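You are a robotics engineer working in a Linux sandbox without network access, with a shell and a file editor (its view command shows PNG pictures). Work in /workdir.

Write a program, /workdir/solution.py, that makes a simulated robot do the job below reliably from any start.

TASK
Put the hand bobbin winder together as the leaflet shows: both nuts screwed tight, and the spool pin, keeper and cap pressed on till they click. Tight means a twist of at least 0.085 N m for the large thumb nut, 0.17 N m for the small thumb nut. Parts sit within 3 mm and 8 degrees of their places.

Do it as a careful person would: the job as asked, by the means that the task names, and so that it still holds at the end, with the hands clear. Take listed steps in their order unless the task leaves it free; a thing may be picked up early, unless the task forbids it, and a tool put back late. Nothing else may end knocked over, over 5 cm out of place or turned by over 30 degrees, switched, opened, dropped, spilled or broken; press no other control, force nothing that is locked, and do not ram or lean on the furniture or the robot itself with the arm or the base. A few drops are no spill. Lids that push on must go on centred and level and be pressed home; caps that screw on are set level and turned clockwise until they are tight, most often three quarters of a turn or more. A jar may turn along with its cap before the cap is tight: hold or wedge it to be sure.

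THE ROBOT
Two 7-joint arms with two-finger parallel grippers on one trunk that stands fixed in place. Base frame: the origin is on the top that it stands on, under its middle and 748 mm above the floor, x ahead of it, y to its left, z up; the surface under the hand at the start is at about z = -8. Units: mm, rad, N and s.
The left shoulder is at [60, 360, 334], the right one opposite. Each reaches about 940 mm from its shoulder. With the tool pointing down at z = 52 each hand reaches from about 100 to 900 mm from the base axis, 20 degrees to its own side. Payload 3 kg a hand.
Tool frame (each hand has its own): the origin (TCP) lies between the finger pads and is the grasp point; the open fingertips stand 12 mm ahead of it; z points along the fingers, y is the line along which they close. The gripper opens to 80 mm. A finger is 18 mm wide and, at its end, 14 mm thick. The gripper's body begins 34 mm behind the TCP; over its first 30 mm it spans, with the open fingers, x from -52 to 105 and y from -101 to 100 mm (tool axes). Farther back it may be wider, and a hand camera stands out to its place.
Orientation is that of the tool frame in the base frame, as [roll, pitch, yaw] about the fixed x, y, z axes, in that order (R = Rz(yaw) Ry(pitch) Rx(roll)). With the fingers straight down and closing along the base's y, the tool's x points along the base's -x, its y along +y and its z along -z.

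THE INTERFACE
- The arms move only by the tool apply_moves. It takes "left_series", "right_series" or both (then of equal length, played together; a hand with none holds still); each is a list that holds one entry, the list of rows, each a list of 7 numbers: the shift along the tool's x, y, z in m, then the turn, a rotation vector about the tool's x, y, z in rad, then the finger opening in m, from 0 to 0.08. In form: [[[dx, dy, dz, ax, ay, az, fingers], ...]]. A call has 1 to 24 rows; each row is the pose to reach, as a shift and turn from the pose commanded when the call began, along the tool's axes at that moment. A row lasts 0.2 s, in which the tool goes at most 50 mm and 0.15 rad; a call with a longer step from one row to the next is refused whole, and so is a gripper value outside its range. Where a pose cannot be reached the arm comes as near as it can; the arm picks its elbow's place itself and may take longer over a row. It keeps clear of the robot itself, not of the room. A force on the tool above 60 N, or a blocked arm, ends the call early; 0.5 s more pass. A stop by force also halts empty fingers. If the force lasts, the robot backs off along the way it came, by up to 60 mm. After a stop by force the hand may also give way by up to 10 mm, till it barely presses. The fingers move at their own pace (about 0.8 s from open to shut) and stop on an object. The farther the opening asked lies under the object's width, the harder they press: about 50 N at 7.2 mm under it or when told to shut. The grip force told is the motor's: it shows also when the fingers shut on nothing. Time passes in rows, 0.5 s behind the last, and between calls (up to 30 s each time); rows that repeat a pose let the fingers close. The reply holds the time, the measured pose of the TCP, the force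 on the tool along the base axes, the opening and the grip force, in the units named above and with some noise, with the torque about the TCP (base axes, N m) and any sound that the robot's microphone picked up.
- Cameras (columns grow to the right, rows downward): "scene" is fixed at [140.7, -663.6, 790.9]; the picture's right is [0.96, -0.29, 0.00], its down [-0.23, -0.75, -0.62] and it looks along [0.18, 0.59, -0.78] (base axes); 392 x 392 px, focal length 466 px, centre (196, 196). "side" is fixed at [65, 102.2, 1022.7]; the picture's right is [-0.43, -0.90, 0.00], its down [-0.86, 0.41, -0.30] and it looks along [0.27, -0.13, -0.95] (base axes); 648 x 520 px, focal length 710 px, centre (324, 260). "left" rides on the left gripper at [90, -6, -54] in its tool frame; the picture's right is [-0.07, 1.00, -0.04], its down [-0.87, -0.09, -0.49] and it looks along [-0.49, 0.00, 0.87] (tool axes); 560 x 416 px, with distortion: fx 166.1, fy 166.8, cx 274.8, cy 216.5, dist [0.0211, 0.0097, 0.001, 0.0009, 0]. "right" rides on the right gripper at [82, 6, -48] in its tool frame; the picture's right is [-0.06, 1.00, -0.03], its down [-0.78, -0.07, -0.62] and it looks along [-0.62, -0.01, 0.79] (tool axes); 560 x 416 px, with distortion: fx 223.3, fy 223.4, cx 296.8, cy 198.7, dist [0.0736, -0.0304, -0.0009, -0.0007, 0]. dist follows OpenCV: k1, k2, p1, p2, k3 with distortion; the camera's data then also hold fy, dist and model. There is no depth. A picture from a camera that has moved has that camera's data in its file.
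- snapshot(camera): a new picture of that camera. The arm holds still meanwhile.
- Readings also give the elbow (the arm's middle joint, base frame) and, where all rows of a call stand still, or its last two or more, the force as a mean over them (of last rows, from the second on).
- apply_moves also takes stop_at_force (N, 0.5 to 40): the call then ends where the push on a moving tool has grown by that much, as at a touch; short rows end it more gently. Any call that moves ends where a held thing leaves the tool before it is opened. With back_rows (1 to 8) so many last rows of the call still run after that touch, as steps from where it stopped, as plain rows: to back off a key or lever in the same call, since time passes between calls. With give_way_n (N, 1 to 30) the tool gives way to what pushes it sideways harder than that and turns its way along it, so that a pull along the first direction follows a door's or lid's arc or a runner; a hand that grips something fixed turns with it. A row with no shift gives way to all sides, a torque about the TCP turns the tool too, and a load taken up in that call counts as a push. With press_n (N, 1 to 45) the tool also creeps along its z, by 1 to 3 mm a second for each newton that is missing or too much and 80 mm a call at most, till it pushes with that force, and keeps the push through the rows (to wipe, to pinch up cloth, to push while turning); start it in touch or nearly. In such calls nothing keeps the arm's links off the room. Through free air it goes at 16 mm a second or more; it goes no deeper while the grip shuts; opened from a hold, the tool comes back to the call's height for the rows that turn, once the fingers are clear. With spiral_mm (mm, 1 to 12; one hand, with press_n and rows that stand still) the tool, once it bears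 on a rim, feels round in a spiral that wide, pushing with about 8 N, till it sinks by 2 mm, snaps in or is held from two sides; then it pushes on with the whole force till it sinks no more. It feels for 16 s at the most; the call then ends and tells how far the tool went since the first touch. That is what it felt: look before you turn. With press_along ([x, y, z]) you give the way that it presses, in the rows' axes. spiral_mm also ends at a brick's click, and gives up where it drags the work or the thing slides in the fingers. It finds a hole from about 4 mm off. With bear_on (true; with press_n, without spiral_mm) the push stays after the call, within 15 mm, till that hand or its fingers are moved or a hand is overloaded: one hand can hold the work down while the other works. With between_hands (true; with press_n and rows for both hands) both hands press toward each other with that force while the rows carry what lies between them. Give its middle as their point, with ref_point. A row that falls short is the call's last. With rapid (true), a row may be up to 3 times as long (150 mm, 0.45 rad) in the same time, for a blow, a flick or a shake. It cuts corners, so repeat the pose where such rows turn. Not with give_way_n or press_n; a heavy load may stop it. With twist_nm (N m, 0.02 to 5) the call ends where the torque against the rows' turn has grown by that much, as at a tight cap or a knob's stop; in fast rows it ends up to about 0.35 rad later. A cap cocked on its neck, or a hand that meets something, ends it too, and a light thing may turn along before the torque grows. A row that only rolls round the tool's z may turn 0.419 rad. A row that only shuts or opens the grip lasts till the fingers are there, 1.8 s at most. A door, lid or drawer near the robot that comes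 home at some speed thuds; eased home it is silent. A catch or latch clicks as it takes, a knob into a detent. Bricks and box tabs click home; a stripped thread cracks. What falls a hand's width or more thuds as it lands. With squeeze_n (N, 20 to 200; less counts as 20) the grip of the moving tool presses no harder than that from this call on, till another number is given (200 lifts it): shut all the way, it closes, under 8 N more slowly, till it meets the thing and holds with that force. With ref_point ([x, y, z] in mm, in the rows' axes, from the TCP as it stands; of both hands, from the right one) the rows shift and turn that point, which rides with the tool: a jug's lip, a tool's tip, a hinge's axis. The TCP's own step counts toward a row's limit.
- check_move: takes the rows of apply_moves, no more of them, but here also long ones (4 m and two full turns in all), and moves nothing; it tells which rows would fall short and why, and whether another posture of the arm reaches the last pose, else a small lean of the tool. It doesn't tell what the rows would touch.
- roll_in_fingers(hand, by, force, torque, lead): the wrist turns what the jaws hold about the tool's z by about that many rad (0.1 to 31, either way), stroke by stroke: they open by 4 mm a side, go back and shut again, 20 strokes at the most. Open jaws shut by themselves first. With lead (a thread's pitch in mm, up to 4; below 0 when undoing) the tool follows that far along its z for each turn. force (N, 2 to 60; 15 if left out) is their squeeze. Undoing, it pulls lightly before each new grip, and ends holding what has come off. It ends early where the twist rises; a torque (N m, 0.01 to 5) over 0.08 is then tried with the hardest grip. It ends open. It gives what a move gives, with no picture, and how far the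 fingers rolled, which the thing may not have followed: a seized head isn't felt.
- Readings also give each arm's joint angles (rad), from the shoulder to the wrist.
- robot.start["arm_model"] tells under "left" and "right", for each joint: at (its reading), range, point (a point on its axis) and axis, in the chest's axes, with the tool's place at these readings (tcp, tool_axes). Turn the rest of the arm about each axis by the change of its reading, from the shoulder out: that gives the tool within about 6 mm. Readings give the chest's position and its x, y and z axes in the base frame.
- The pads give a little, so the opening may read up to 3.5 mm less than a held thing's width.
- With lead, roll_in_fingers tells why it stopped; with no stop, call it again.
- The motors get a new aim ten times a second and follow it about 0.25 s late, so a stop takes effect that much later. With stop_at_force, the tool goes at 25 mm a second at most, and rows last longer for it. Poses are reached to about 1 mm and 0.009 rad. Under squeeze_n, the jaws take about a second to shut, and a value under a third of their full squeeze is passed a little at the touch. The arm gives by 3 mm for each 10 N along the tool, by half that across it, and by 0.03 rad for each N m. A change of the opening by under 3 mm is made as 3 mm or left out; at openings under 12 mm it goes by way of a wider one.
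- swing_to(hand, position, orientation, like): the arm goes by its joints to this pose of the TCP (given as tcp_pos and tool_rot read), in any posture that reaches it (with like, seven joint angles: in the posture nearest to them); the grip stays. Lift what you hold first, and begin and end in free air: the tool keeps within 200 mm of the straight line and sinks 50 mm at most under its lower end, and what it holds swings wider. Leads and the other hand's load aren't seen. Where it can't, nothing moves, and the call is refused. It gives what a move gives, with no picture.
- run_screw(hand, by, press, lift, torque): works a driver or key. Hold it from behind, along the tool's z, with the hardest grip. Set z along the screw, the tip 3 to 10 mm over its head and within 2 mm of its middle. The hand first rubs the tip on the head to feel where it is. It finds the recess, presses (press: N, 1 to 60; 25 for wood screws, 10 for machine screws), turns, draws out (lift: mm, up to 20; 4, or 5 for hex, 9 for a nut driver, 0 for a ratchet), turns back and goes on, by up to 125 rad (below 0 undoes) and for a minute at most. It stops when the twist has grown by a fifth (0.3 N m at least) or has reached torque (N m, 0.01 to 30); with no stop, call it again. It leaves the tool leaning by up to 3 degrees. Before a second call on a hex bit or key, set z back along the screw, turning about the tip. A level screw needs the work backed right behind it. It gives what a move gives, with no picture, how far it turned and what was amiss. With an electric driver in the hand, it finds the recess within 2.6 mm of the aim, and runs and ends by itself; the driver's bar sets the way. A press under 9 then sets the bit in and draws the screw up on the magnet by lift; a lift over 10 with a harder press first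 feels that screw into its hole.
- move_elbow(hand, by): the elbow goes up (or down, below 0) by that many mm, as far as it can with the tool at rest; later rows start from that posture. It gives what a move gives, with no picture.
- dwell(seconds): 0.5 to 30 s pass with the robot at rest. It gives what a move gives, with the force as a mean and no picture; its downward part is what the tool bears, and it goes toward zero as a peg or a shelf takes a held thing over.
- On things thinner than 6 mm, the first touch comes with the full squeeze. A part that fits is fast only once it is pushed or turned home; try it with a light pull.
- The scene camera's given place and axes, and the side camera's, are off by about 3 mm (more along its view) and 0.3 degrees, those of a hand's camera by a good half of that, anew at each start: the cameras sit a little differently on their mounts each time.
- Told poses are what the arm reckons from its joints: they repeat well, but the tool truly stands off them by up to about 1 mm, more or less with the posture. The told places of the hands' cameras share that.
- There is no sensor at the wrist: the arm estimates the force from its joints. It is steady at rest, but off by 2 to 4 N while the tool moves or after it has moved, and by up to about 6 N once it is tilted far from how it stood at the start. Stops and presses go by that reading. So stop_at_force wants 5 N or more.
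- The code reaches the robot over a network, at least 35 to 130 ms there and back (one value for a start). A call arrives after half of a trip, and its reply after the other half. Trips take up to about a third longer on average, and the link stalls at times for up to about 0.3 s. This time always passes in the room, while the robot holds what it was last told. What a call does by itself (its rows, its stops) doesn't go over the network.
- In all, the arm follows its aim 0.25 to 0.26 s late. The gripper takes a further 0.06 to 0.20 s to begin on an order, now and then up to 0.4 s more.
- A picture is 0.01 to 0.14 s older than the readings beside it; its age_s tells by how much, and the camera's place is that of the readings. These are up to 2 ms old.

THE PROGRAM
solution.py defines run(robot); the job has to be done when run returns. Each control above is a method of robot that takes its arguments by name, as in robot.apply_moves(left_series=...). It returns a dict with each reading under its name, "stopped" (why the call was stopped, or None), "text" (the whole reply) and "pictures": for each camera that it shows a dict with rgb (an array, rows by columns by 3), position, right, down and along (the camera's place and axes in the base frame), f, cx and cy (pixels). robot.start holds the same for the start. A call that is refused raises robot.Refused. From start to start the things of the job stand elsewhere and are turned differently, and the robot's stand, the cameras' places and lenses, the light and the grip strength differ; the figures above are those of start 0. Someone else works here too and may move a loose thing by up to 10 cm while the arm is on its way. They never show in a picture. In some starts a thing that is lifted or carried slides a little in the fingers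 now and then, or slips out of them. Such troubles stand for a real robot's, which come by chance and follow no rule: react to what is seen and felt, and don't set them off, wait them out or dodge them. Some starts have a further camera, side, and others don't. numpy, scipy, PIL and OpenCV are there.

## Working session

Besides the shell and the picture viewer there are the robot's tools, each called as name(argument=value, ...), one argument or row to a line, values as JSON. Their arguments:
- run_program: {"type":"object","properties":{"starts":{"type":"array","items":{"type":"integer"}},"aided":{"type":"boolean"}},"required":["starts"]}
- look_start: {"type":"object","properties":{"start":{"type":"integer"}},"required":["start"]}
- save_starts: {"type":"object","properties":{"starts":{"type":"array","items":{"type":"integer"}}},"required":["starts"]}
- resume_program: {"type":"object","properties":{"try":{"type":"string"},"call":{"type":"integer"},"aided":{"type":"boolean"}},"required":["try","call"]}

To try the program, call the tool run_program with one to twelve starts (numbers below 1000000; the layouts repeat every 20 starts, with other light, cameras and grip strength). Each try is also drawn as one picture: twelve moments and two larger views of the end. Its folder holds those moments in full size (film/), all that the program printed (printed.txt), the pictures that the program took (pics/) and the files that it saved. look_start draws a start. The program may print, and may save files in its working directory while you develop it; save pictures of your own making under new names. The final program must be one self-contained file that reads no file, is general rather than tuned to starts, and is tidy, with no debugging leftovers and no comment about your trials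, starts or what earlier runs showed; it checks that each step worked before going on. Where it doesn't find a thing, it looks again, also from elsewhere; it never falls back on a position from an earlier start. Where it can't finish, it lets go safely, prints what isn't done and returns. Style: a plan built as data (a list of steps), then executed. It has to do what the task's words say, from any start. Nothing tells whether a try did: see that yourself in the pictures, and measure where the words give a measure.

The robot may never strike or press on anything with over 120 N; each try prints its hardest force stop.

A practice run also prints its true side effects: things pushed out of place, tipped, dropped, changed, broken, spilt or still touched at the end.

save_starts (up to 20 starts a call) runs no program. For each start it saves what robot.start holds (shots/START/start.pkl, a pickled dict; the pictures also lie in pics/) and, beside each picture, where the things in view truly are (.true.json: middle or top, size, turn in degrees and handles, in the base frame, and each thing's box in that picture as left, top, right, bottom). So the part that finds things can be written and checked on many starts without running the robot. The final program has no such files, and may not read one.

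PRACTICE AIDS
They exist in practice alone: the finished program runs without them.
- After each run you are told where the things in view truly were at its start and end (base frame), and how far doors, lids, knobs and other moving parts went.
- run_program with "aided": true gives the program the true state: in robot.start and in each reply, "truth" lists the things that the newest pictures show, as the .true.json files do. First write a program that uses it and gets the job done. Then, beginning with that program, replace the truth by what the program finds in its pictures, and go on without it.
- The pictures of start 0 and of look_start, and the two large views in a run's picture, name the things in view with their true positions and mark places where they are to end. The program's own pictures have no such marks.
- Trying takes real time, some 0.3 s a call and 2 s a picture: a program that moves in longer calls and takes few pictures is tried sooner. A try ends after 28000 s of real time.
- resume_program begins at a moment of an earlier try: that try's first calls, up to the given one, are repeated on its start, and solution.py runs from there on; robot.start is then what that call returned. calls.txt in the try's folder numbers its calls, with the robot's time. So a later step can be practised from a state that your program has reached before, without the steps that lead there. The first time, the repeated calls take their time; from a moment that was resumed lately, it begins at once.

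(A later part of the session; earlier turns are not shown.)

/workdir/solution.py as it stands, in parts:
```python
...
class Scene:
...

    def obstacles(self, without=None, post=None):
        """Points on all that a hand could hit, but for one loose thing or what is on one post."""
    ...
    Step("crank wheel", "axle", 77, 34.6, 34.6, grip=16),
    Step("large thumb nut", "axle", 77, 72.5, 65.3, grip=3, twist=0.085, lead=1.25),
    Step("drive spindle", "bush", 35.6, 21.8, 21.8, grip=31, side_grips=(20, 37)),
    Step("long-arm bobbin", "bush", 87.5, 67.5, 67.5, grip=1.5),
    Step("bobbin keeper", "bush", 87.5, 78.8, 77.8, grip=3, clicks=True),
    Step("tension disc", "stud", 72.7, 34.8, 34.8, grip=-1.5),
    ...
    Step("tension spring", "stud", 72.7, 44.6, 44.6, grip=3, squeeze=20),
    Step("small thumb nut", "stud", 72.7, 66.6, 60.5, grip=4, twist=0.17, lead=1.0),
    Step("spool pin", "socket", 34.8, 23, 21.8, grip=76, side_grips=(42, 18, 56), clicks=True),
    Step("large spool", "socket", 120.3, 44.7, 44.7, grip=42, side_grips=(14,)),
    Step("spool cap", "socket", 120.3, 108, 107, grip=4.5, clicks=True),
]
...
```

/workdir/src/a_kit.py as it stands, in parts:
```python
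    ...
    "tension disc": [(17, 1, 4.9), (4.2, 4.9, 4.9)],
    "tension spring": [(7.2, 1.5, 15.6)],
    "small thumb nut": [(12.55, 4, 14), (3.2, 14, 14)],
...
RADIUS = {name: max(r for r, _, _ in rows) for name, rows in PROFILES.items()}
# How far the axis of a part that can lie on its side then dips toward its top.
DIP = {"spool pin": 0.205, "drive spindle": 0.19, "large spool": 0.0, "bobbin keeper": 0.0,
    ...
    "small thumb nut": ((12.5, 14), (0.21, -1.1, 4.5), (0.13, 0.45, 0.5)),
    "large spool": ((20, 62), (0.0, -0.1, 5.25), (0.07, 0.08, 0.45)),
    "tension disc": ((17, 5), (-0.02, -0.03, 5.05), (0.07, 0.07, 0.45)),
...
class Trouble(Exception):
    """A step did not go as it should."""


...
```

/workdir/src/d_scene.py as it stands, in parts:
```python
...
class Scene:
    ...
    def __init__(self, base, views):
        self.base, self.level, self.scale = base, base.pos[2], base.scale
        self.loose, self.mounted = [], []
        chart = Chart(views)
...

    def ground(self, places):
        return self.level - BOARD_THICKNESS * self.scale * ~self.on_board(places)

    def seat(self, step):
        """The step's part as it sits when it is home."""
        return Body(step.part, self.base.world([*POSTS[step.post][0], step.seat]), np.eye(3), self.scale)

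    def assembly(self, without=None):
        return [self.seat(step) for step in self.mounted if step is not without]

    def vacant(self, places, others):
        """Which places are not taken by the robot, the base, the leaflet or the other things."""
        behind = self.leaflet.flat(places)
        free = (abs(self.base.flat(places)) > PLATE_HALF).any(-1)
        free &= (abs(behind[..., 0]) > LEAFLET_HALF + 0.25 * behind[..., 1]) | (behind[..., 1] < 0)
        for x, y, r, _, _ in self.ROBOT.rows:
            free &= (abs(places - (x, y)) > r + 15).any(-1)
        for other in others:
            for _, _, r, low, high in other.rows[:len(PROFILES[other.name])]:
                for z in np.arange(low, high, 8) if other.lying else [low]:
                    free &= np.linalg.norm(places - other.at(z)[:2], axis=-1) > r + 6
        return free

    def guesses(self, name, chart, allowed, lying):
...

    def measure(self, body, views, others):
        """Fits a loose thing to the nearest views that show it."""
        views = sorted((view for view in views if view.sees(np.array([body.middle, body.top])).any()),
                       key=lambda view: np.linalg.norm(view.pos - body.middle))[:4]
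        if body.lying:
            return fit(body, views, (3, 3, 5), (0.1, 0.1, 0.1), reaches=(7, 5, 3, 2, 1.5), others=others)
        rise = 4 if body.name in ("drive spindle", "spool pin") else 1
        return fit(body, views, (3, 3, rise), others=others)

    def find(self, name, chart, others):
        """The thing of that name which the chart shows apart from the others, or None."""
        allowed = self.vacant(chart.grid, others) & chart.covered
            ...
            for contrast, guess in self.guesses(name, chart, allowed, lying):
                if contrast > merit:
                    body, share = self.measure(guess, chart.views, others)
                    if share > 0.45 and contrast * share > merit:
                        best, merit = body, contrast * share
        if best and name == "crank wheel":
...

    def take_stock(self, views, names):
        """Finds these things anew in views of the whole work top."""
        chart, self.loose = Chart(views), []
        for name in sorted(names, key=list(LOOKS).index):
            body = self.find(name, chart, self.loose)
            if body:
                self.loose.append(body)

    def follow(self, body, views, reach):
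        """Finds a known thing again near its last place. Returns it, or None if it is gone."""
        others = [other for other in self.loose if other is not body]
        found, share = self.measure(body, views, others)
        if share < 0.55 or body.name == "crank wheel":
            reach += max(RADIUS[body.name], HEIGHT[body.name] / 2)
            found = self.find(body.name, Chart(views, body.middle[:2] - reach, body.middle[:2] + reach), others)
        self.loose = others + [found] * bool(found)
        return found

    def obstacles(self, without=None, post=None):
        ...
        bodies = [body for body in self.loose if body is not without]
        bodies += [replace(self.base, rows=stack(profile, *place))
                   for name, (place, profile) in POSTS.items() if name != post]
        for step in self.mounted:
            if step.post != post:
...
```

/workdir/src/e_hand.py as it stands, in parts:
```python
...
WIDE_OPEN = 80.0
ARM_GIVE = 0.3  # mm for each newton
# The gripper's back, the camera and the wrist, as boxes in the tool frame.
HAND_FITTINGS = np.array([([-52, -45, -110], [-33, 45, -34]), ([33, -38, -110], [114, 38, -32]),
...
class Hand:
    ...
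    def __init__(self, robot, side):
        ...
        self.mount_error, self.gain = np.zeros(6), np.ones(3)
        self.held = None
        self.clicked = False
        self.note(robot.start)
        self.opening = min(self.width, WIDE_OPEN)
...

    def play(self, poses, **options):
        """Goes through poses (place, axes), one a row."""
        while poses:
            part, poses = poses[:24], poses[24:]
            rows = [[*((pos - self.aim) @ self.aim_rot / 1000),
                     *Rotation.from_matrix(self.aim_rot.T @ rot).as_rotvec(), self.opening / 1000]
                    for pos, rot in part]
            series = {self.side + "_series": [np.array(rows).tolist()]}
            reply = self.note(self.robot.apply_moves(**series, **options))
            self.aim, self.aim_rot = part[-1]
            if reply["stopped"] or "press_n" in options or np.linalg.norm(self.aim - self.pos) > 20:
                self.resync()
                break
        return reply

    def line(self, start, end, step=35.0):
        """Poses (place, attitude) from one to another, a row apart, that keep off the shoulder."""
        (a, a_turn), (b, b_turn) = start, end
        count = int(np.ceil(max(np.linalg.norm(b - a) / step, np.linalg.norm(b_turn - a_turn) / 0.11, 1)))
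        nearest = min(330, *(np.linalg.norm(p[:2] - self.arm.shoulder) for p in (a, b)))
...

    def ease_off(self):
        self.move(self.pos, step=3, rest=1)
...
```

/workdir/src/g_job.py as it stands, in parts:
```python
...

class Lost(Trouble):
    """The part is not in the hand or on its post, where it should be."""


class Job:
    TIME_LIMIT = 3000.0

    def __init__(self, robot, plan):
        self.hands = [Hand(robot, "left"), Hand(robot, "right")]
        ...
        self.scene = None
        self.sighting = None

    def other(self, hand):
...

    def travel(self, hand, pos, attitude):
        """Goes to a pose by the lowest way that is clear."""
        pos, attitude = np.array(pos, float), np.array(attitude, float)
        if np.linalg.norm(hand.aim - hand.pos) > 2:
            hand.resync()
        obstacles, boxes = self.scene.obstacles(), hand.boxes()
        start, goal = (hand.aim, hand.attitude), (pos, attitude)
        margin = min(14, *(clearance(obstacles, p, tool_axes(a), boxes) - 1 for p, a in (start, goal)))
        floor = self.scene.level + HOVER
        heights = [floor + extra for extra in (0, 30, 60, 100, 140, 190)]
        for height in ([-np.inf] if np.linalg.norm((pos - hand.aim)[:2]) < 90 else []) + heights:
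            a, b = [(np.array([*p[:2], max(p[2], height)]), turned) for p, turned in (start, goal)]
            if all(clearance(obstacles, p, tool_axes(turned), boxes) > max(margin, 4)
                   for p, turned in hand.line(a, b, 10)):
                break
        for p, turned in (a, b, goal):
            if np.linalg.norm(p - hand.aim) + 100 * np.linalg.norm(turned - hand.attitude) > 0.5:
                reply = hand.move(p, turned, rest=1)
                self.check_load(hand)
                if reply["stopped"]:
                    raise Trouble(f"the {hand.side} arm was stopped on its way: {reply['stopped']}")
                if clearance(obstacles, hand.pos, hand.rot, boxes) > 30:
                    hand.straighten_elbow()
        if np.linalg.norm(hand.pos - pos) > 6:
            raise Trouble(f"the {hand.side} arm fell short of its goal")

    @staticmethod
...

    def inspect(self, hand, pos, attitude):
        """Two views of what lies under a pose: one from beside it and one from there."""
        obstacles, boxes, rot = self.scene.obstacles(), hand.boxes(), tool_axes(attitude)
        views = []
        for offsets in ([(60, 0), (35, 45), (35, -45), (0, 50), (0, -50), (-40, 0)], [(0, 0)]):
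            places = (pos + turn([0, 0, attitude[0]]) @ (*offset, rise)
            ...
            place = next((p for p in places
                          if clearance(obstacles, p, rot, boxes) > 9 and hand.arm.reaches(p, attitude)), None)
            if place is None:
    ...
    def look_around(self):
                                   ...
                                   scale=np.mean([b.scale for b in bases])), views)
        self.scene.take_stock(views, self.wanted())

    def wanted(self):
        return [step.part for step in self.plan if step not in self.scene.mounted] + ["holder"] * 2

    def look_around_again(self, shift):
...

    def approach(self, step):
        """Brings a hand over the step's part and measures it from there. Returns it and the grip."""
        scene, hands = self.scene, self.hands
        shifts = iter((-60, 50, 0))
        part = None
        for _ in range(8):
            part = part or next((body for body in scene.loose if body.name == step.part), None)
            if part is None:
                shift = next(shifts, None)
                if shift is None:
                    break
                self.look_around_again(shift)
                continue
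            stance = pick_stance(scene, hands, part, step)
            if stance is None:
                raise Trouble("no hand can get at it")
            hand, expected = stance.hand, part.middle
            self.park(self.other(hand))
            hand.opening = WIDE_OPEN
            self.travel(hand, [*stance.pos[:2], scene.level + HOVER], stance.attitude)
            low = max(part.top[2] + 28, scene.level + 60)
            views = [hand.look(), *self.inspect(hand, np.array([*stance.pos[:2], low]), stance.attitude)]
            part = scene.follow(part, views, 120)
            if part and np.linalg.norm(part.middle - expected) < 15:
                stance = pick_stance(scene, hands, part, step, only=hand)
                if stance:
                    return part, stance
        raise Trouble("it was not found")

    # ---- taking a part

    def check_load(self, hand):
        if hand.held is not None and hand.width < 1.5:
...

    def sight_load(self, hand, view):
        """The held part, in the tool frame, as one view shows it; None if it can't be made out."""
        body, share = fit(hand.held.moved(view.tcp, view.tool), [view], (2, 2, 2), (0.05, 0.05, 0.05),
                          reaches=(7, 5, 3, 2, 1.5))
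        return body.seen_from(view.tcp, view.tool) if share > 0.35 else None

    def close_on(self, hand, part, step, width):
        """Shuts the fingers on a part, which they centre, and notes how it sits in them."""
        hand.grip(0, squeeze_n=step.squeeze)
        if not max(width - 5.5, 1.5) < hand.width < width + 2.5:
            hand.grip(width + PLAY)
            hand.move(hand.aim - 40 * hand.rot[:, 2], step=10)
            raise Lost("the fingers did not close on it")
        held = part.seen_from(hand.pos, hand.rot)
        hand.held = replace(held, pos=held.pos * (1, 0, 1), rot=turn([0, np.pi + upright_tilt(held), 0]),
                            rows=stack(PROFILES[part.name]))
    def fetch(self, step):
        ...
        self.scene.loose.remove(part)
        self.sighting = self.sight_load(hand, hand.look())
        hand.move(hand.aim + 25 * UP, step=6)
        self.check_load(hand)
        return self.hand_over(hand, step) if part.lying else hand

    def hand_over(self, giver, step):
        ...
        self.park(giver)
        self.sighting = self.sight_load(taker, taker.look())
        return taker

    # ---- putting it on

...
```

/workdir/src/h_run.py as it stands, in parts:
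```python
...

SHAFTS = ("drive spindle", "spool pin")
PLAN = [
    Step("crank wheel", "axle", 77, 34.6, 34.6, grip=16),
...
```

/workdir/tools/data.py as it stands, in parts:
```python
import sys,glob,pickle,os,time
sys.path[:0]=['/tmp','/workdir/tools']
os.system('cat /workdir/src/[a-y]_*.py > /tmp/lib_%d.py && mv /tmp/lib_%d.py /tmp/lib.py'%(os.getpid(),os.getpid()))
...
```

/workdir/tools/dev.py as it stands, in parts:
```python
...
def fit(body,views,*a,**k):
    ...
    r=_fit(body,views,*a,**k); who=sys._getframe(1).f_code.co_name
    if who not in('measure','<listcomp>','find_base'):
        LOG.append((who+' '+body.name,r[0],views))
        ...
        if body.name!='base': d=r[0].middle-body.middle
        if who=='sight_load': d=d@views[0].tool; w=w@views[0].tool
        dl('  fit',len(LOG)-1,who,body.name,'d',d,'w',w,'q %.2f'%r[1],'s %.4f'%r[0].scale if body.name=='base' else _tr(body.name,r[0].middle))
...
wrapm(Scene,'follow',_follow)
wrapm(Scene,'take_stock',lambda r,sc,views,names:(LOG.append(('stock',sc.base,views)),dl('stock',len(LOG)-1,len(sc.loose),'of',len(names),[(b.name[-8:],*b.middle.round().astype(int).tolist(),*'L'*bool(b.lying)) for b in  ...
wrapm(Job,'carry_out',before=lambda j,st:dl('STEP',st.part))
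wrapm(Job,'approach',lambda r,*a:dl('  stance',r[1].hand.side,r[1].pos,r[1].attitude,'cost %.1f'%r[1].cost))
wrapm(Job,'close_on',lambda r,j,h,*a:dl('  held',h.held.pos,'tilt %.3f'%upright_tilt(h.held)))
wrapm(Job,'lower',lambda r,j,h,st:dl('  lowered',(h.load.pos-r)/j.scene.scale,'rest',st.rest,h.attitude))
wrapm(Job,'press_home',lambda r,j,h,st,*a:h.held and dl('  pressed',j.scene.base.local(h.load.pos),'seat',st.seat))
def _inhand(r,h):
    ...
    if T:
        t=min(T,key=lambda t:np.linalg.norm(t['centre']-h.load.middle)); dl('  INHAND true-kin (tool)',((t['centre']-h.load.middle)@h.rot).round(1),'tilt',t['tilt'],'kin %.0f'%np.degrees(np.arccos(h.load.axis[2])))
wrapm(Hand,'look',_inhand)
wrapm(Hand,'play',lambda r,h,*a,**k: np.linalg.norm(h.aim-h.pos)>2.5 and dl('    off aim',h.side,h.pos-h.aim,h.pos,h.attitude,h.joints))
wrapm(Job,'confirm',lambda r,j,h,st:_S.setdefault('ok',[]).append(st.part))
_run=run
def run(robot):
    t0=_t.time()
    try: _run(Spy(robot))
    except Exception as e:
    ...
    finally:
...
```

View /workdir/v/a.png

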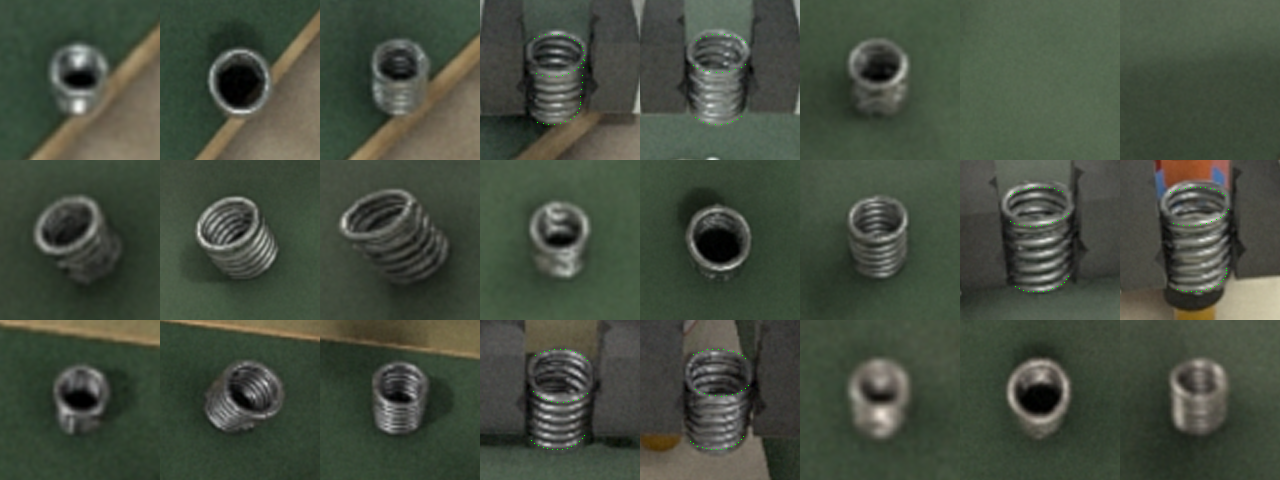

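```bash
cd /workdir && cat > tools/ed.py <<'E'
import re
def sub(f,a,b,n=1):
    f=f if '/' in f else __import__('glob').glob('/workdir/src/%s_*.py'%f)[0]
    s=open(f).read(); assert s.count(a)>=1,(f,a); open(f,'w').write(s.replace(a,b,n))
def func(f,name,new):
    "replace a def (function or method) by new text"
    f=__import__('glob').glob('/workdir/src/%s_*.py'%f)[0]; s=open(f).read()
    m=re.search(r'^( *)def %s\(.*\n(?:(?:\1 +.*)?\n)*?(?=\n*(?:^ {0,%s}\S|\Z))'%(name,'4' if re.search(r'^    def %s\('%name,s,re.M) else '0'),s,re.M); assert m,name
    open(f,'w').write(s[:m.start()]+new.lstrip('\n')+s[m.end():])
E
cat > /tmp/e.py <<'E'
import sys; sys.path.insert(0,'/workdir/tools'); sys.dont_write_bytecode=True
from ed import *
sub('a','"tension spring": [(7.2, 1.5, 15.6)]','"tension spring": [(7.2, 1.5, 16.4), (5.2, 16.4, 16.4)]')
sub('a','(0.0, -0.1, 5.25), (0.07, 0.08, 0.45)','(0.0, -0.08, 5.4), (0.07, 0.08, 0.4)')
sub('a','''    """A step did not go as it should."""
''','''    """A step did not go as it should."""
''')
# ---- hand
func('e','play','''
    def play(self, poses, **options):
        """Goes through poses (place, axes), one a row."""
        while poses:
            part, poses = poses[:24], poses[24:]
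            rows = [[*((pos - self.aim) @ self.aim_rot / 1000),
                     *Rotation.from_matrix(self.aim_rot.T @ rot).as_rotvec(), self.opening / 1000]
                    for pos, rot in part]
            series = {self.side + "_series": [np.array(rows).tolist()]}
            reply = self.note(self.robot.apply_moves(**series, **options))
            self.aim, self.aim_rot = part[-1]
            if reply["stopped"] or np.linalg.norm(self.aim - self.pos) > 20:
                self.resync()
                break
        if self.held and (self.width < self.held_width / 2 or "left the tool" in (reply["stopped"] or "")):
            self.held = None
            raise Trouble("it slipped out of the fingers")
        return reply
''')
func('e','press','''
    def press(self, forces):
        """Pushes straight down with one force after the other, till something clicks, and eases off."""
        place, start = self.pos.copy(), self.aim.copy()
        outward = np.r_[unit(place[:2] - self.arm.shoulder), 0]
        for force, growth in zip(forces, np.diff([0, *forces])):
            aim = self.aim + 0.5 * (place - self.pos) * (1, 1, 0) - ARM_SPLAY * growth * outward
            reply = self.play([(aim, self.aim_rot)] * 6, press_n=force, press_along=(-self.aim_rot[2]).tolist())
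            if self.clicked:
                break
        self.aim[2] = self.pos[2] - ARM_GIVE * reply[self.side + "_ft_force"][2]
        self.move([*start[:2], self.pos[2]], step=3, rest=1)
        self.resync()

    def feel_for_hole(self):
        self.play([(self.aim, self.aim_rot)] * 6, press_n=8, press_along=(-self.aim_rot[2]).tolist(), spiral_mm=4)
        self.resync()
''')
func('e','ease_off','''
    def twist(self, torque, opening):
        """Turns a nut a little with the hardest grip and lets go. Tells whether it bore that torque."""
        self.grip(0, squeeze_n=200)
        reply = self.play([(self.aim, self.aim_rot @ turn([0, 0, angle])) for angle in np.linspace(0.01, 0.14, 14)],
                          twist_nm=torque + 0.15)
        held = np.mean([self.robot.dwell(seconds=0.5)[self.side + "_moment"][2] for _ in range(4)])
        borne = held - self.grip(opening)[self.side + "_moment"][2]
        self.resync()
        return bool(reply["stopped"]) or borne > torque
''')
sub('e','ARM_GIVE = 0.3  # mm for each newton\n','ARM_GIVE, ARM_SPLAY = 0.15, 0.11  # mm that the tool gives upward and outward for each newton it presses\n')
sub('e','''        self.held = None
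        self.clicked = False
''','''        self.held, self.held_width = None, 0.0
        self.clicked = False
''')
# ---- scene
sub('d','self.loose, self.mounted = [], []','self.loose, self.fixtures, self.mounted = [], [], []')
func('d','ground','''
    def ground(self, places):
        """The height of the table, the board or the base plate at these places."""
        on_plate = (abs(self.base.flat(places)) < PLATE_HALF).all(-1)
        return self.level + self.scale * np.where(on_plate, PLATE_TOP, -BOARD_THICKNESS * ~self.on_board(places))

    def posts(self, without=None):
        return [replace(self.base, name=name, pos=self.base.world([*place, 0]), rows=stack(profile))
                for name, (place, profile) in POSTS.items() if name != without]
''')
func('d','vacant','''
    def vacant(self, places, others):
        """Which places are not taken by the robot, the leaflet, the posts or the other things."""
        behind = self.leaflet.flat(places)
        free = (abs(behind[..., 0]) > LEAFLET_HALF + 0.25 * behind[..., 1]) | (behind[..., 1] < 0)
        for x, y, r, _, _ in self.ROBOT.rows:
            free &= (abs(places - (x, y)) > r + 15).any(-1)
        for other in others + self.posts() + self.assembly():
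            for _, _, r, low, high in other.rows[~other.rows[:, :2].any(1)]:
                for z in np.arange(low, high, 8) if other.lying else [low]:
                    free &= np.linalg.norm(places - other.at(z)[:2], axis=-1) > r + 6
        return free
''')
func('d','measure','''
    def measure(self, body, views, others):
        """Fits a loose thing to the nearest views that show it."""
        views = sorted((view for view in views if view.sees(np.array([body.middle, body.top])).any()),
                       key=lambda view: np.linalg.norm(view.pos - body.middle))[:4]
        others = others + self.assembly()
        if body.lying:
            return fit(body, views, (3, 3, 5), (0.1, 0.1, 0.1), reaches=(7, 5, 3, 2, 1.5), others=others)
        reaches = (9, 6, 4, 2.5, 1.5) if RADIUS[body.name] > 19 else (4, 2.5, 1.5)
        return fit(body, views, (3, 3, 4 if body.name in SHAFTS else 0.6), reaches=reaches, others=others)
''')
sub('d','''                if contrast > merit:
                    body, share = self.measure(guess, chart.views, others)
                    if share > 0.45 and contrast * share > merit:
''','''                contrast *= 1.0 if lying == (name == "spool pin") else 0.75
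                if contrast > merit:
                    body, share = self.measure(guess, chart.views, others)
                    if share > 0.45 and contrast * share > merit and self.vacant(body.middle[:2], others):
''')
func('d','take_stock','''
    def take_stock(self, views, names):
        """Finds these things in views of the whole work top; those still at their places are kept."""
        chart, names = Chart(views), sorted(names, key=list(LOOKS).index)
        self.loose = [body for body in self.loose if self.measure(body, views, [])[1] > 0.5]
        for body in self.loose:
            names.remove(body.name)
        for name in names:
            body = self.find(name, chart, self.loose)
            if body:
                self.loose.append(body)

    def note_fixtures(self):
        """The empty holders and the pegs under the discs belong to the board."""
        self.fixtures = [Body("holder", [*body.pos[:2], self.level], np.eye(3), self.scale) for body in self.loose
                         if body.name == "holder" or body.name == "tension disc" and body.pos[2] > self.level + 5]
        self.loose = [body for body in self.loose if body.name != "holder"]
''')
sub('d','''        bodies += [replace(self.base, rows=stack(profile, *place))
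                   for name, (place, profile) in POSTS.items() if name != post]
''','''        bodies += self.fixtures + self.posts(without=post)
''')
sub('h','SHAFTS = ("drive spindle", "spool pin")\n','')
sub('a','# How far the axis','SHAFTS = ("drive spindle", "spool pin")\n# How far the axis')
E
python3 /tmp/e.py; cat > tools/reg.py <<'E'
from multiprocessing import Pool
names=[s.part for s in PLAN]+['holder']*2
def one(r):
    if r in SURVEYS: V,C,base,T=balanced(r)
    else:
        L=load(r); n,base,V=L[2]
        for k in (0,1):
            w=white(L[k][2],base)
            for v in V[6*k:6*k+6]: v.image=(v.rgb/w*[170,165,140]).astype(np.float32)
    T=tr.truth(int(r.split('start')[1])%20)
    t=time.time(); sc=Scene(base,V); sc.take_stock(V,names); out=[]
    for b in sc.loose:
        if b.name!='holder':
            e=min(np.linalg.norm((x['centre']-b.middle)[:2]) for x in T if x['name']==b.name)
            if e>3 or b.lying!=(b.name=='spool pin'): out.append((b.name,round(e),bool(b.lying)))
    lf=[x for x in T if 'leaflet' in x['name']][0]
    return r[-11:],len(sc.loose),out,set(names)-{b.name for b in sc.loose},sc.leaflet.flat(np.array(lf['centre'])).round(),round(time.time()-t)
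with Pool(2) as p:
    for x in p.imap(one,SURVEYS+sum([sorted(glob.glob('/workdir/runs/%s*'%a)) for a in sys.argv[1:]],[])): print(*x)
E
sed -n 1,30p tools/tr.py; ./py 011 013 < tools/reg.py
```

```text
import json,glob,pickle,numpy as np
def truth(s):
    T={}
    for f in glob.glob(f'/workdir/shots/{s}/pics/*.true.json'):
        for t in json.load(open(f))['things']:
            T[(t['name'],tuple(t['centre']))]=t
    return sorted(T.values(),key=lambda t:t['name'])
def start(s): return pickle.load(open(f'/workdir/shots/{s}/start.pkl','rb'))
009_start21 14 [] set() [-1. 98.] 15
009_start22 14 [] set() [ 3. 97.] 15
009_start23 14 [] set() [-1. 97.] 17
009_start25 14 [] set() [ 1. 95.] 15
009_start26 14 [] set() [ 0. 96.] 17
009_start27 14 [] set() [ 0. 94.] 17
010_start28 14 [('spool pin', 4, True)] set() [ 1. 96.] 17
010_start29 14 [] set() [ 0. 96.] 16
010_start30 14 [] set() [-1. 94.] 15
010_start31 14 [] set() [ 2. 94.] 15
010_start32 14 [('spool pin', 13, True)] set() [ 1. 96.] 14
010_start33 14 [] set() [-1. 96.] 14
010_start34 14 [('spool pin', 17, True)] set() [-0. 96.] 14
010_start35 14 [] set() [ 0. 97.] 16
010_start36 14 [('spool pin', 3, True)] set() [-0. 96.] 15
010_start37 14 [('spool pin', 3, True)] set() [-2. 96.] 16
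010_start38 14 [] set() [ 1. 95.] 14
010_start39 14 [] set() [-0. 96.] 14
011_start21 14 [] set() [-1. 98.] 15
011_start22 14 [] set() [ 3. 97.] 15
011_start25 14 [] set() [ 1. 95.] 15
011_start28 14 [('spool pin', 4, True)] set() [ 1. 96.] 16
013_start21 14 [] set() [ 1. 98.] 15
013_start26 14 [] set() [-2. 97.] 16
013_start31 14 [] set() [-2. 96.] 14
```

```bash
cd /workdir && cat > /tmp/e.py <<'E'
import sys; sys.path.insert(0,'/workdir/tools'); sys.dont_write_bytecode=True
from ed import *
s=open('/workdir/src/g_job.py').read()
s=s[:s.index('    # ---- putting it on')]
s=s.replace('''class Lost(Trouble):
    """The part is not in the hand or on its post, where it should be."""


''','').replace('Lost(','Trouble(')
s+='''    def set_down(self, hand):
        """Puts the held part on the nearest free spot of the board."""
        scene, held = self.scene, hand.held
        obstacles, boxes = scene.obstacles(), hand.boxes()
        tilt = upright_tilt(held) if abs(upright_tilt(held)) < 0.8 else 0.0
        spots = scene.board.world(lattice(*[np.arange(50 - half, half - 50, 20) for half in scene.board_half], [0]))
        rated = []
        for spot in spots:
            attitude = (hand.arm.easy_yaw(spot), tilt, 0.0)
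            rot = tool_axes(attitude)
            pos = spot - rot @ held.middle * (1, 1, 0) - UP * (corners(boxes) @ rot.T)[:, 2].min()
            rated.append((np.linalg.norm(pos - hand.pos) / 30 - clearance(obstacles, pos, rot, boxes), pos, attitude))
        _, pos, attitude = next(option for option in sorted(rated, key=lambda option: option[0])
                                if hand.arm.reaches(*option[1:]))
        self.travel(hand, pos + 25 * UP, attitude)
        hand.move(pos - 12 * UP, step=2, stop_at_force=8)
        scene.loose.append(hand.load)
        hand.let_go(hand.width + PLAY + 3)

    # ---- putting it on

    def locate_base(self, hand, views):
        """Measures the base anew. Tells whether it stood about where it was expected."""
        scene, before = self.scene, self.scene.base
        for shift, swivel, reaches in ((2, 0.02, (4, 2.5, 1.5)), (8, 0.1, (24, 16, 9, 5, 2.5, 1.5))):
            base, share = fit(before, views, (shift, shift, 1), (0, 0, swivel), 0.2, reaches, scene.assembly())
            if share > 0.6:
                break
        else:
            base = self.search_base(hand)
        scene.base = base
        return share > 0.6 and np.linalg.norm(base.pos - before.pos) < 8

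    def aim_at_post(self, hand, step):
        """Carries the part over its post and measures where the post is. Returns its foot."""
        scene = self.scene
        for _ in range(3):
            stance = seat_stance(scene, hand, step, upright_tilt(hand.held))
            if stance is None:
                raise Trouble("there is no room for the hand at its seat")
            over = scene.base.world([*POSTS[step.post][0], step.entry + 26])
            views = self.inspect(hand, over - tool_axes(stance.attitude) @ hand.held.pos, stance.attitude)
            if self.locate_base(hand, views):
                break
        else:
            raise Trouble("the winder's base could not be measured")
        self.sight_load(hand, views[-1])
        foot = scene.base.world([*POSTS[step.post][0], 0])
        shaft = next((s for s in scene.mounted if s.post == step.post and s.part in SHAFTS), None)
        if shaft:
            body, share = fit(scene.seat(shaft), views, (1, 1, 1), (0.03, 0.03, 0), reaches=(7, 4, 2.5, 1.5),
                              others=scene.assembly(shaft))
            if share > 0.4:
                foot[:2] = body.top[:2]
        return foot

    def lower(self, hand, step):
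        """Lets the part down on its post as far as it goes with a light push."""
        def height():
            return (hand.load.pos[2] - foot[2]) / self.scene.scale

        for _ in range(3):
            foot = self.aim_at_post(hand, step)
            hand.settle(foot + UP * (step.entry * self.scene.scale + 3), hand.held.pos)
            over = hand.aim + 15 * UP
            hand.move(hand.aim - UP * (height() - step.rest + 5), step=1.5, stop_at_force=8)
            if height() > step.rest + 2.5:
                self.sight_load(hand, hand.look())
            if height() > max(step.rest + 2.5, step.entry - 2.5):
                hand.feel_for_hole()
            elif height() > step.rest + 2.5:
                hand.press([12, 12])
            if height() < step.rest + 3 or step.clicks and height() < step.entry - 3:
                return
            hand.move([*hand.aim[:2], over[2]], step=5)
        raise Trouble("it does not go down on its post")

    def press_home(self, hand, step):
        """Presses harder and harder till it clicks: through the grip, and else on its top."""
        if hand.held and not hand.clicked:
            hand.press(self.PRESSES)
        if not hand.clicked:
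            self.withdraw(hand, step)
            top = self.sight_seated(hand, step, step.entry - step.seat).top
            hand.grip(0)
            self.travel(hand, top + 25 * UP, (hand.attitude[0], 0, 0))
            hand.settle(top + 16 * UP)
            hand.move(top, step=1.5, stop_at_force=8)
            hand.press(self.PRESSES)
        if not hand.clicked:
            raise Trouble("it did not click")

    def screw_tight(self, hand, step):
        """Runs the nut down its thread, two turns at a time, till it bears well over its twist."""
        scene = self.scene
        opening = grip_width(step, scene.scale) + PLAY
        hand.let_go(opening)
        for call in range(8):
            above = max((step.rest - step.seat) * scene.scale - 2 * call * step.lead, step.lead)
            pos = scene.seat(step).pos + UP * (above + 18)
            attitude = (hand.arm.easy_yaw(pos), 0, 0)
            hand.move(pos + 6 * UP, attitude)
            hand.settle(pos, tolerance=0.45)
            rose = hand.roll(4 * np.pi, 1.35 * step.twist, step.lead)
            scene.base = replace(scene.base, pos=scene.base.pos + (hand.pos - pos) * (1, 1, 0))
            if rose:
                pos = scene.seat(step).pos + UP * (step.lead + 18)
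                hand.move(pos + 6 * UP, attitude)
                hand.settle(pos, tolerance=0.45)
                if hand.twist(1.3 * step.twist, opening):
                    return
        raise Trouble("it did not get tight")

    def withdraw(self, hand, step):
        if hand.held:
            hand.let_go(grip_width(step, self.scene.scale) + PLAY)
        top = max(step.entry, step.seat + HEIGHT[step.part]) * self.scene.scale
        hand.move([*hand.aim[:2], max(self.scene.level + top + 30, hand.aim[2])], step=10)

    def sight_seated(self, hand, step, tolerance=3.0):
        """The part as it is seen on its post, at most so far over its seat."""
        scene = self.scene
        hand.grip(WIDE_OPEN)
        pos = np.array([*scene.seat(step).pos[:2], max(hand.aim[2], scene.level + 120)])
        for _ in range(2):
            views = self.inspect(hand, pos, hand.attitude)
            if self.locate_base(hand, views):
                break
        seat = scene.seat(step)
        body, share = max((fit(replace(seat, pos=seat.pos + rise * UP), views, (0.7, 0.7, 2), reaches=(5, 3, 1.5),
                               others=scene.assembly(step)) for rise in np.arange(0, tolerance, 3)),
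                          key=lambda result: result[1])
        if share < 0.4 or abs(body.pos - seat.pos).max() > tolerance:
            raise Trouble("it is not seen at its place")
        return body

    # ---- the whole step

    def free_hands(self):
        """Sets down what the hands hold and lifts them clear."""
        for hand in self.hands:
            with suppress(Trouble):
                hand.move([*hand.aim[:2], max(hand.aim[2] + 60 * bool(hand.held), self.scene.level + HOVER)], step=10)
        for hand in sorted(self.hands, key=lambda hand: bool(hand.held)):
            with suppress(Trouble):
                if hand.held:
                    self.set_down(hand)
                self.park(hand)

    def bring(self, step):
        """Gets the part on its post, in several tries if need be. Returns the hand that did it."""
        for _ in range(5):
            try:
                if max(hand.time for hand in self.hands) > self.TIME_LIMIT:
                    break
                hand = self.fetch(step)
                hand.clicked = False
                self.lower(hand, step)
                return hand
            except Trouble as trouble:
                print(f"{step.part}: {trouble}")
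                self.free_hands()
        raise Trouble("it could not be brought to its post")

    def carry_out(self, step):
        hand = self.bring(step)
        self.scene.mounted.append(step)
        if step.clicks:
            self.press_home(hand, step)
        if step.twist:
            self.screw_tight(hand, step)
        self.withdraw(hand, step)
        self.sight_seated(hand, step)
        self.done.append(step)


'''
open('/workdir/src/g_job.py','w').write(s)
sub('g','''        self.sighting = None
''','')
sub('g','''    TIME_LIMIT = 3000.0
''','''    TIME_LIMIT = 3000.0
    PRESSES = (10, 16, 22, 28, 34, 40, 45, 45, 45)
''')
func('g','travel','''
    def travel(self, hand, pos, attitude):
        """Goes to a pose by the lowest way that is clear."""
        if np.linalg.norm(hand.aim - hand.pos) > 2:
            hand.resync()
        obstacles, boxes = self.scene.obstacles(), hand.boxes()
        start, goal = (hand.aim, hand.attitude), (np.array(pos, float), np.array(attitude, float))

        def gap(poses):
            return min(clearance(obstacles, p, tool_axes(turned), boxes) for p, turned in poses)

        way = [start, goal]
        if np.linalg.norm((goal[0] - start[0])[:2]) > 90 or gap(hand.line(*way, 10)) < np.clip(gap(way) - 1, 4, 14):
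            ways = [[(np.array([*p[:2], max(p[2], self.scene.level + HOVER + extra)]), turned) for p, turned in way]
                    for extra in (0, 30, 60, 100, 140, 190)]
            way = max(ways, key=lambda ends: min(gap(hand.line(*ends, 10)), 28 if hand.held else 14))
        for p, turned in (*way, goal):
            if np.linalg.norm(p - hand.aim) + 100 * np.linalg.norm(turned - hand.attitude) > 0.5:
                reply = hand.move(p, turned, rest=1)
                if reply["stopped"]:
                    raise Trouble(f"the {hand.side} arm was stopped on its way")
                if clearance(obstacles, hand.pos, hand.rot, boxes) > 30:
                    hand.straighten_elbow()
        if np.linalg.norm(hand.pos - goal[0]) > 10:
            raise Trouble(f"the {hand.side} arm fell short of its goal")
''')
sub('g','''        self.scene.take_stock(views, self.wanted())

    def wanted(self):
        return [step.part for step in self.plan if step not in self.scene.mounted] + ["holder"] * 2
''','''        self.scene.take_stock(views, self.wanted() + ["holder"] * 2)
        self.scene.note_fixtures()

    def wanted(self):
        return [step.part for step in self.plan if step not in self.scene.mounted]
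''')
func('g','approach','''
    def approach(self, step):
        """Brings a hand over the step's part and measures it from there. Returns it and the grip."""
        scene, hands = self.scene, self.hands
        shifts = [0, 50, -60]
        part = None
        for _ in range(8):
            part = part or next((body for body in scene.loose if body.name == step.part), None)
            stance = part and pick_stance(scene, hands, part, step)
            if not stance:
                if not shifts:
                    break
                scene.loose, part = [body for body in scene.loose if body is not part], None
                self.look_around_again(shifts.pop())
                continue
            hand, expected = stance.hand, part
            self.park(self.other(hand))
            hand.opening = WIDE_OPEN
            low = np.array([*stance.pos[:2], max(part.top[2] + 28, scene.level + 60)])
            for _ in range(2):
                views = self.inspect(hand, np.array([*low[:2], scene.level + HOVER]), stance.attitude, aside=False)
                views += self.inspect(hand, low, stance.attitude)
                part = scene.follow(expected, views, 120)
                if part:
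                    break
            if part and np.linalg.norm(part.middle - expected.middle) < 15:
                scene.follow_neighbours(part, views)
                stance = pick_stance(scene, hands, part, step, only=hand)
                if stance:
                    return part, stance
        raise Trouble("no hand can get at it" if part else "it was not found")
''')
sub('g','''    def inspect(self, hand, pos, attitude):
        """Two views of what lies under a pose: one from beside it and one from there."""''','''    def inspect(self, hand, pos, attitude, aside=True):
        """Views of what lies under a pose, from beside it and from there; from higher up if need be."""''')
sub('g','''for offsets in ([(60, 0), (35, 45), (35, -45), (0, 50), (0, -50), (-40, 0)], [(0, 0)]):''','''for offsets in [[(60, 0), (35, 45), (35, -45), (0, 50), (0, -50), (-40, 0)]] * aside + [[(0, 0)]]:''')
sub('g','''boxes) > 9 and hand.arm''','''boxes) > margin and hand.arm''')
sub('g','''        views = []
        for offsets in''','''        views, margin = [], 20 if hand.held else 9
        for offsets in''')
func('g','check_load','')
func('g','sight_load','''
    def sight_load(self, hand, view):
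        """Looks how far the upright part has slid down in the fingers."""
        load = hand.held.moved(view.tcp, view.tool)
        fits = [fit(replace(load, pos=load.pos - slide * UP), [view], (0.3, 0.3, 1.5), reaches=(3, 2, 1.5))
                for slide in np.arange(0, min(HEIGHT[load.name], 28), 2.0)]
        body, share = max(fits, key=lambda result: result[1])
        if share < fits[0][1] + 0.12:
            body, share = fits[0]
        if share > 0.4 and abs(body.pos[2] - load.pos[2]) > 1.5:
            hand.held = replace(hand.held, pos=hand.held.pos + (body.pos[2] - load.pos[2]) * view.tool[2])
''')
sub('g','''        self.sighting = self.sight_load(hand, hand.look())
        hand.move(hand.aim + 25 * UP, step=6)
        self.check_load(hand)
''','''        hand.move(hand.aim + 25 * UP, step=6)
''')
sub('g','''        self.sighting = self.sight_load(taker, taker.look())
''','')
sub('g','''        held = part.seen_from(hand.pos, hand.rot)
''','''        held, hand.held_width = part.seen_from(hand.pos, hand.rot), hand.width
''')
sub('g','''    # ---- taking a part

''','''    # ---- taking a part
''')
sub('d','''    def obstacles(self''','''    def follow_neighbours(self, part, views):
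        """Updates the things round a part; one that the views don't show stays where it was."""
        for body in list(self.loose):
            near = body is not part and np.linalg.norm(body.middle - part.middle) < 170
            if near and sum(view.sees(body.middle) for view in views) > 1:
                if self.measure(body, views, [part])[1] < 0.3 and not self.follow(body, views, 110):
                    self.loose.append(body)

    def obstacles(self''')
sub('h','77, 72.5, 65.3','77, 73, 65.5')
sub('h','87.5, 67.5, 67.5','87.5, 68.5, 68')
sub('h','87.5, 78.8, 77.8','87.5, 80, 78.4')
sub('h','72.7, 66.6, 60.5','72.7, 67, 60.8')
sub('h','34.8, 23, 21.8','34.8, 27.5, 22.2')
sub('h','120.3, 44.7, 44.7, grip=42','120.3, 45.7, 45.2, grip=35')
sub('h','120.3, 108, 107','120.3, 109.5, 107')
func('h','run','''
def run(robot):
    job = Job(robot, PLAN)
    try:
        job.look_around()
        for step in PLAN:
            job.carry_out(step)
        print("The winder is put together.")
    except (Trouble, robot.Refused) as trouble:
        print(f"Stopped: {trouble}. Not done:", ", ".join(step.part for step in PLAN if step not in job.done))
    if job.scene:
        job.free_hands()
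''')
f='/workdir/tools/dev.py'
sub(f,"wrapm(Job,'confirm'","wrapm(Job,'carry_out'")
sub(f,"lambda r,j,h,st:_S.setdefault","lambda r,j,st:_S.setdefault")
sub(f,"dl('  lowered',(h.load.pos-r)/j.scene.scale","dl('  lowered',j.scene.base.local(h.load.pos)")
sub(f,"('measure','<listcomp>','find_base')","('measure','<listcomp>','find_base','sight_load')")
sub(f,"wrapm(Hand,'look',_inhand)","""wrapm(Hand,'look',_inhand)
def _sl(j,h,v): _S['hp']=h.held.pos.copy(); LOG.append(('load '+h.held.name,h.load,[v]))
wrapm(Job,'sight_load',lambda r,j,h,v:dl('  sight_load',len(LOG)-1,h.held.pos-_S['hp']),_sl)
_print=print
def print(*a,**k):
    _print(*a,**k)
    if not k: dl('PRINT',*a)""")
sub(f,"h.aim-h.pos)>2.5","h.aim-h.pos)>5")
sub(f,"dl('  INHAND true-kin (tool)',((t['centre']-h.load.middle)@h.rot).round(1),","d=(t['centre']-h.load.middle-3.7*UP*(t['name']=='crank wheel'))@h.rot\n        if np.linalg.norm(d)>1.8 or abs(t['tilt']-np.degrees(np.arccos(h.load.axis[2])))>2.5: dl('  INHAND true-kin (tool)',d.round(1),")
E
python3 /tmp/e.py; ./build.sh dev; python3 -m pyflakes solution.py 2>&1 | head; grep -n -B2 -A3 "taking a part" src/g_job.py
```

```text
1497 solution.py
python3.13: No module named pyflakes
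164-        raise Trouble("no hand can get at it" if part else "it was not found")
165-
166:    # ---- taking a part
167-
168-    def sight_load(self, hand, view):
169-        """Looks how far the upright part has slid down in the fingers."""
```

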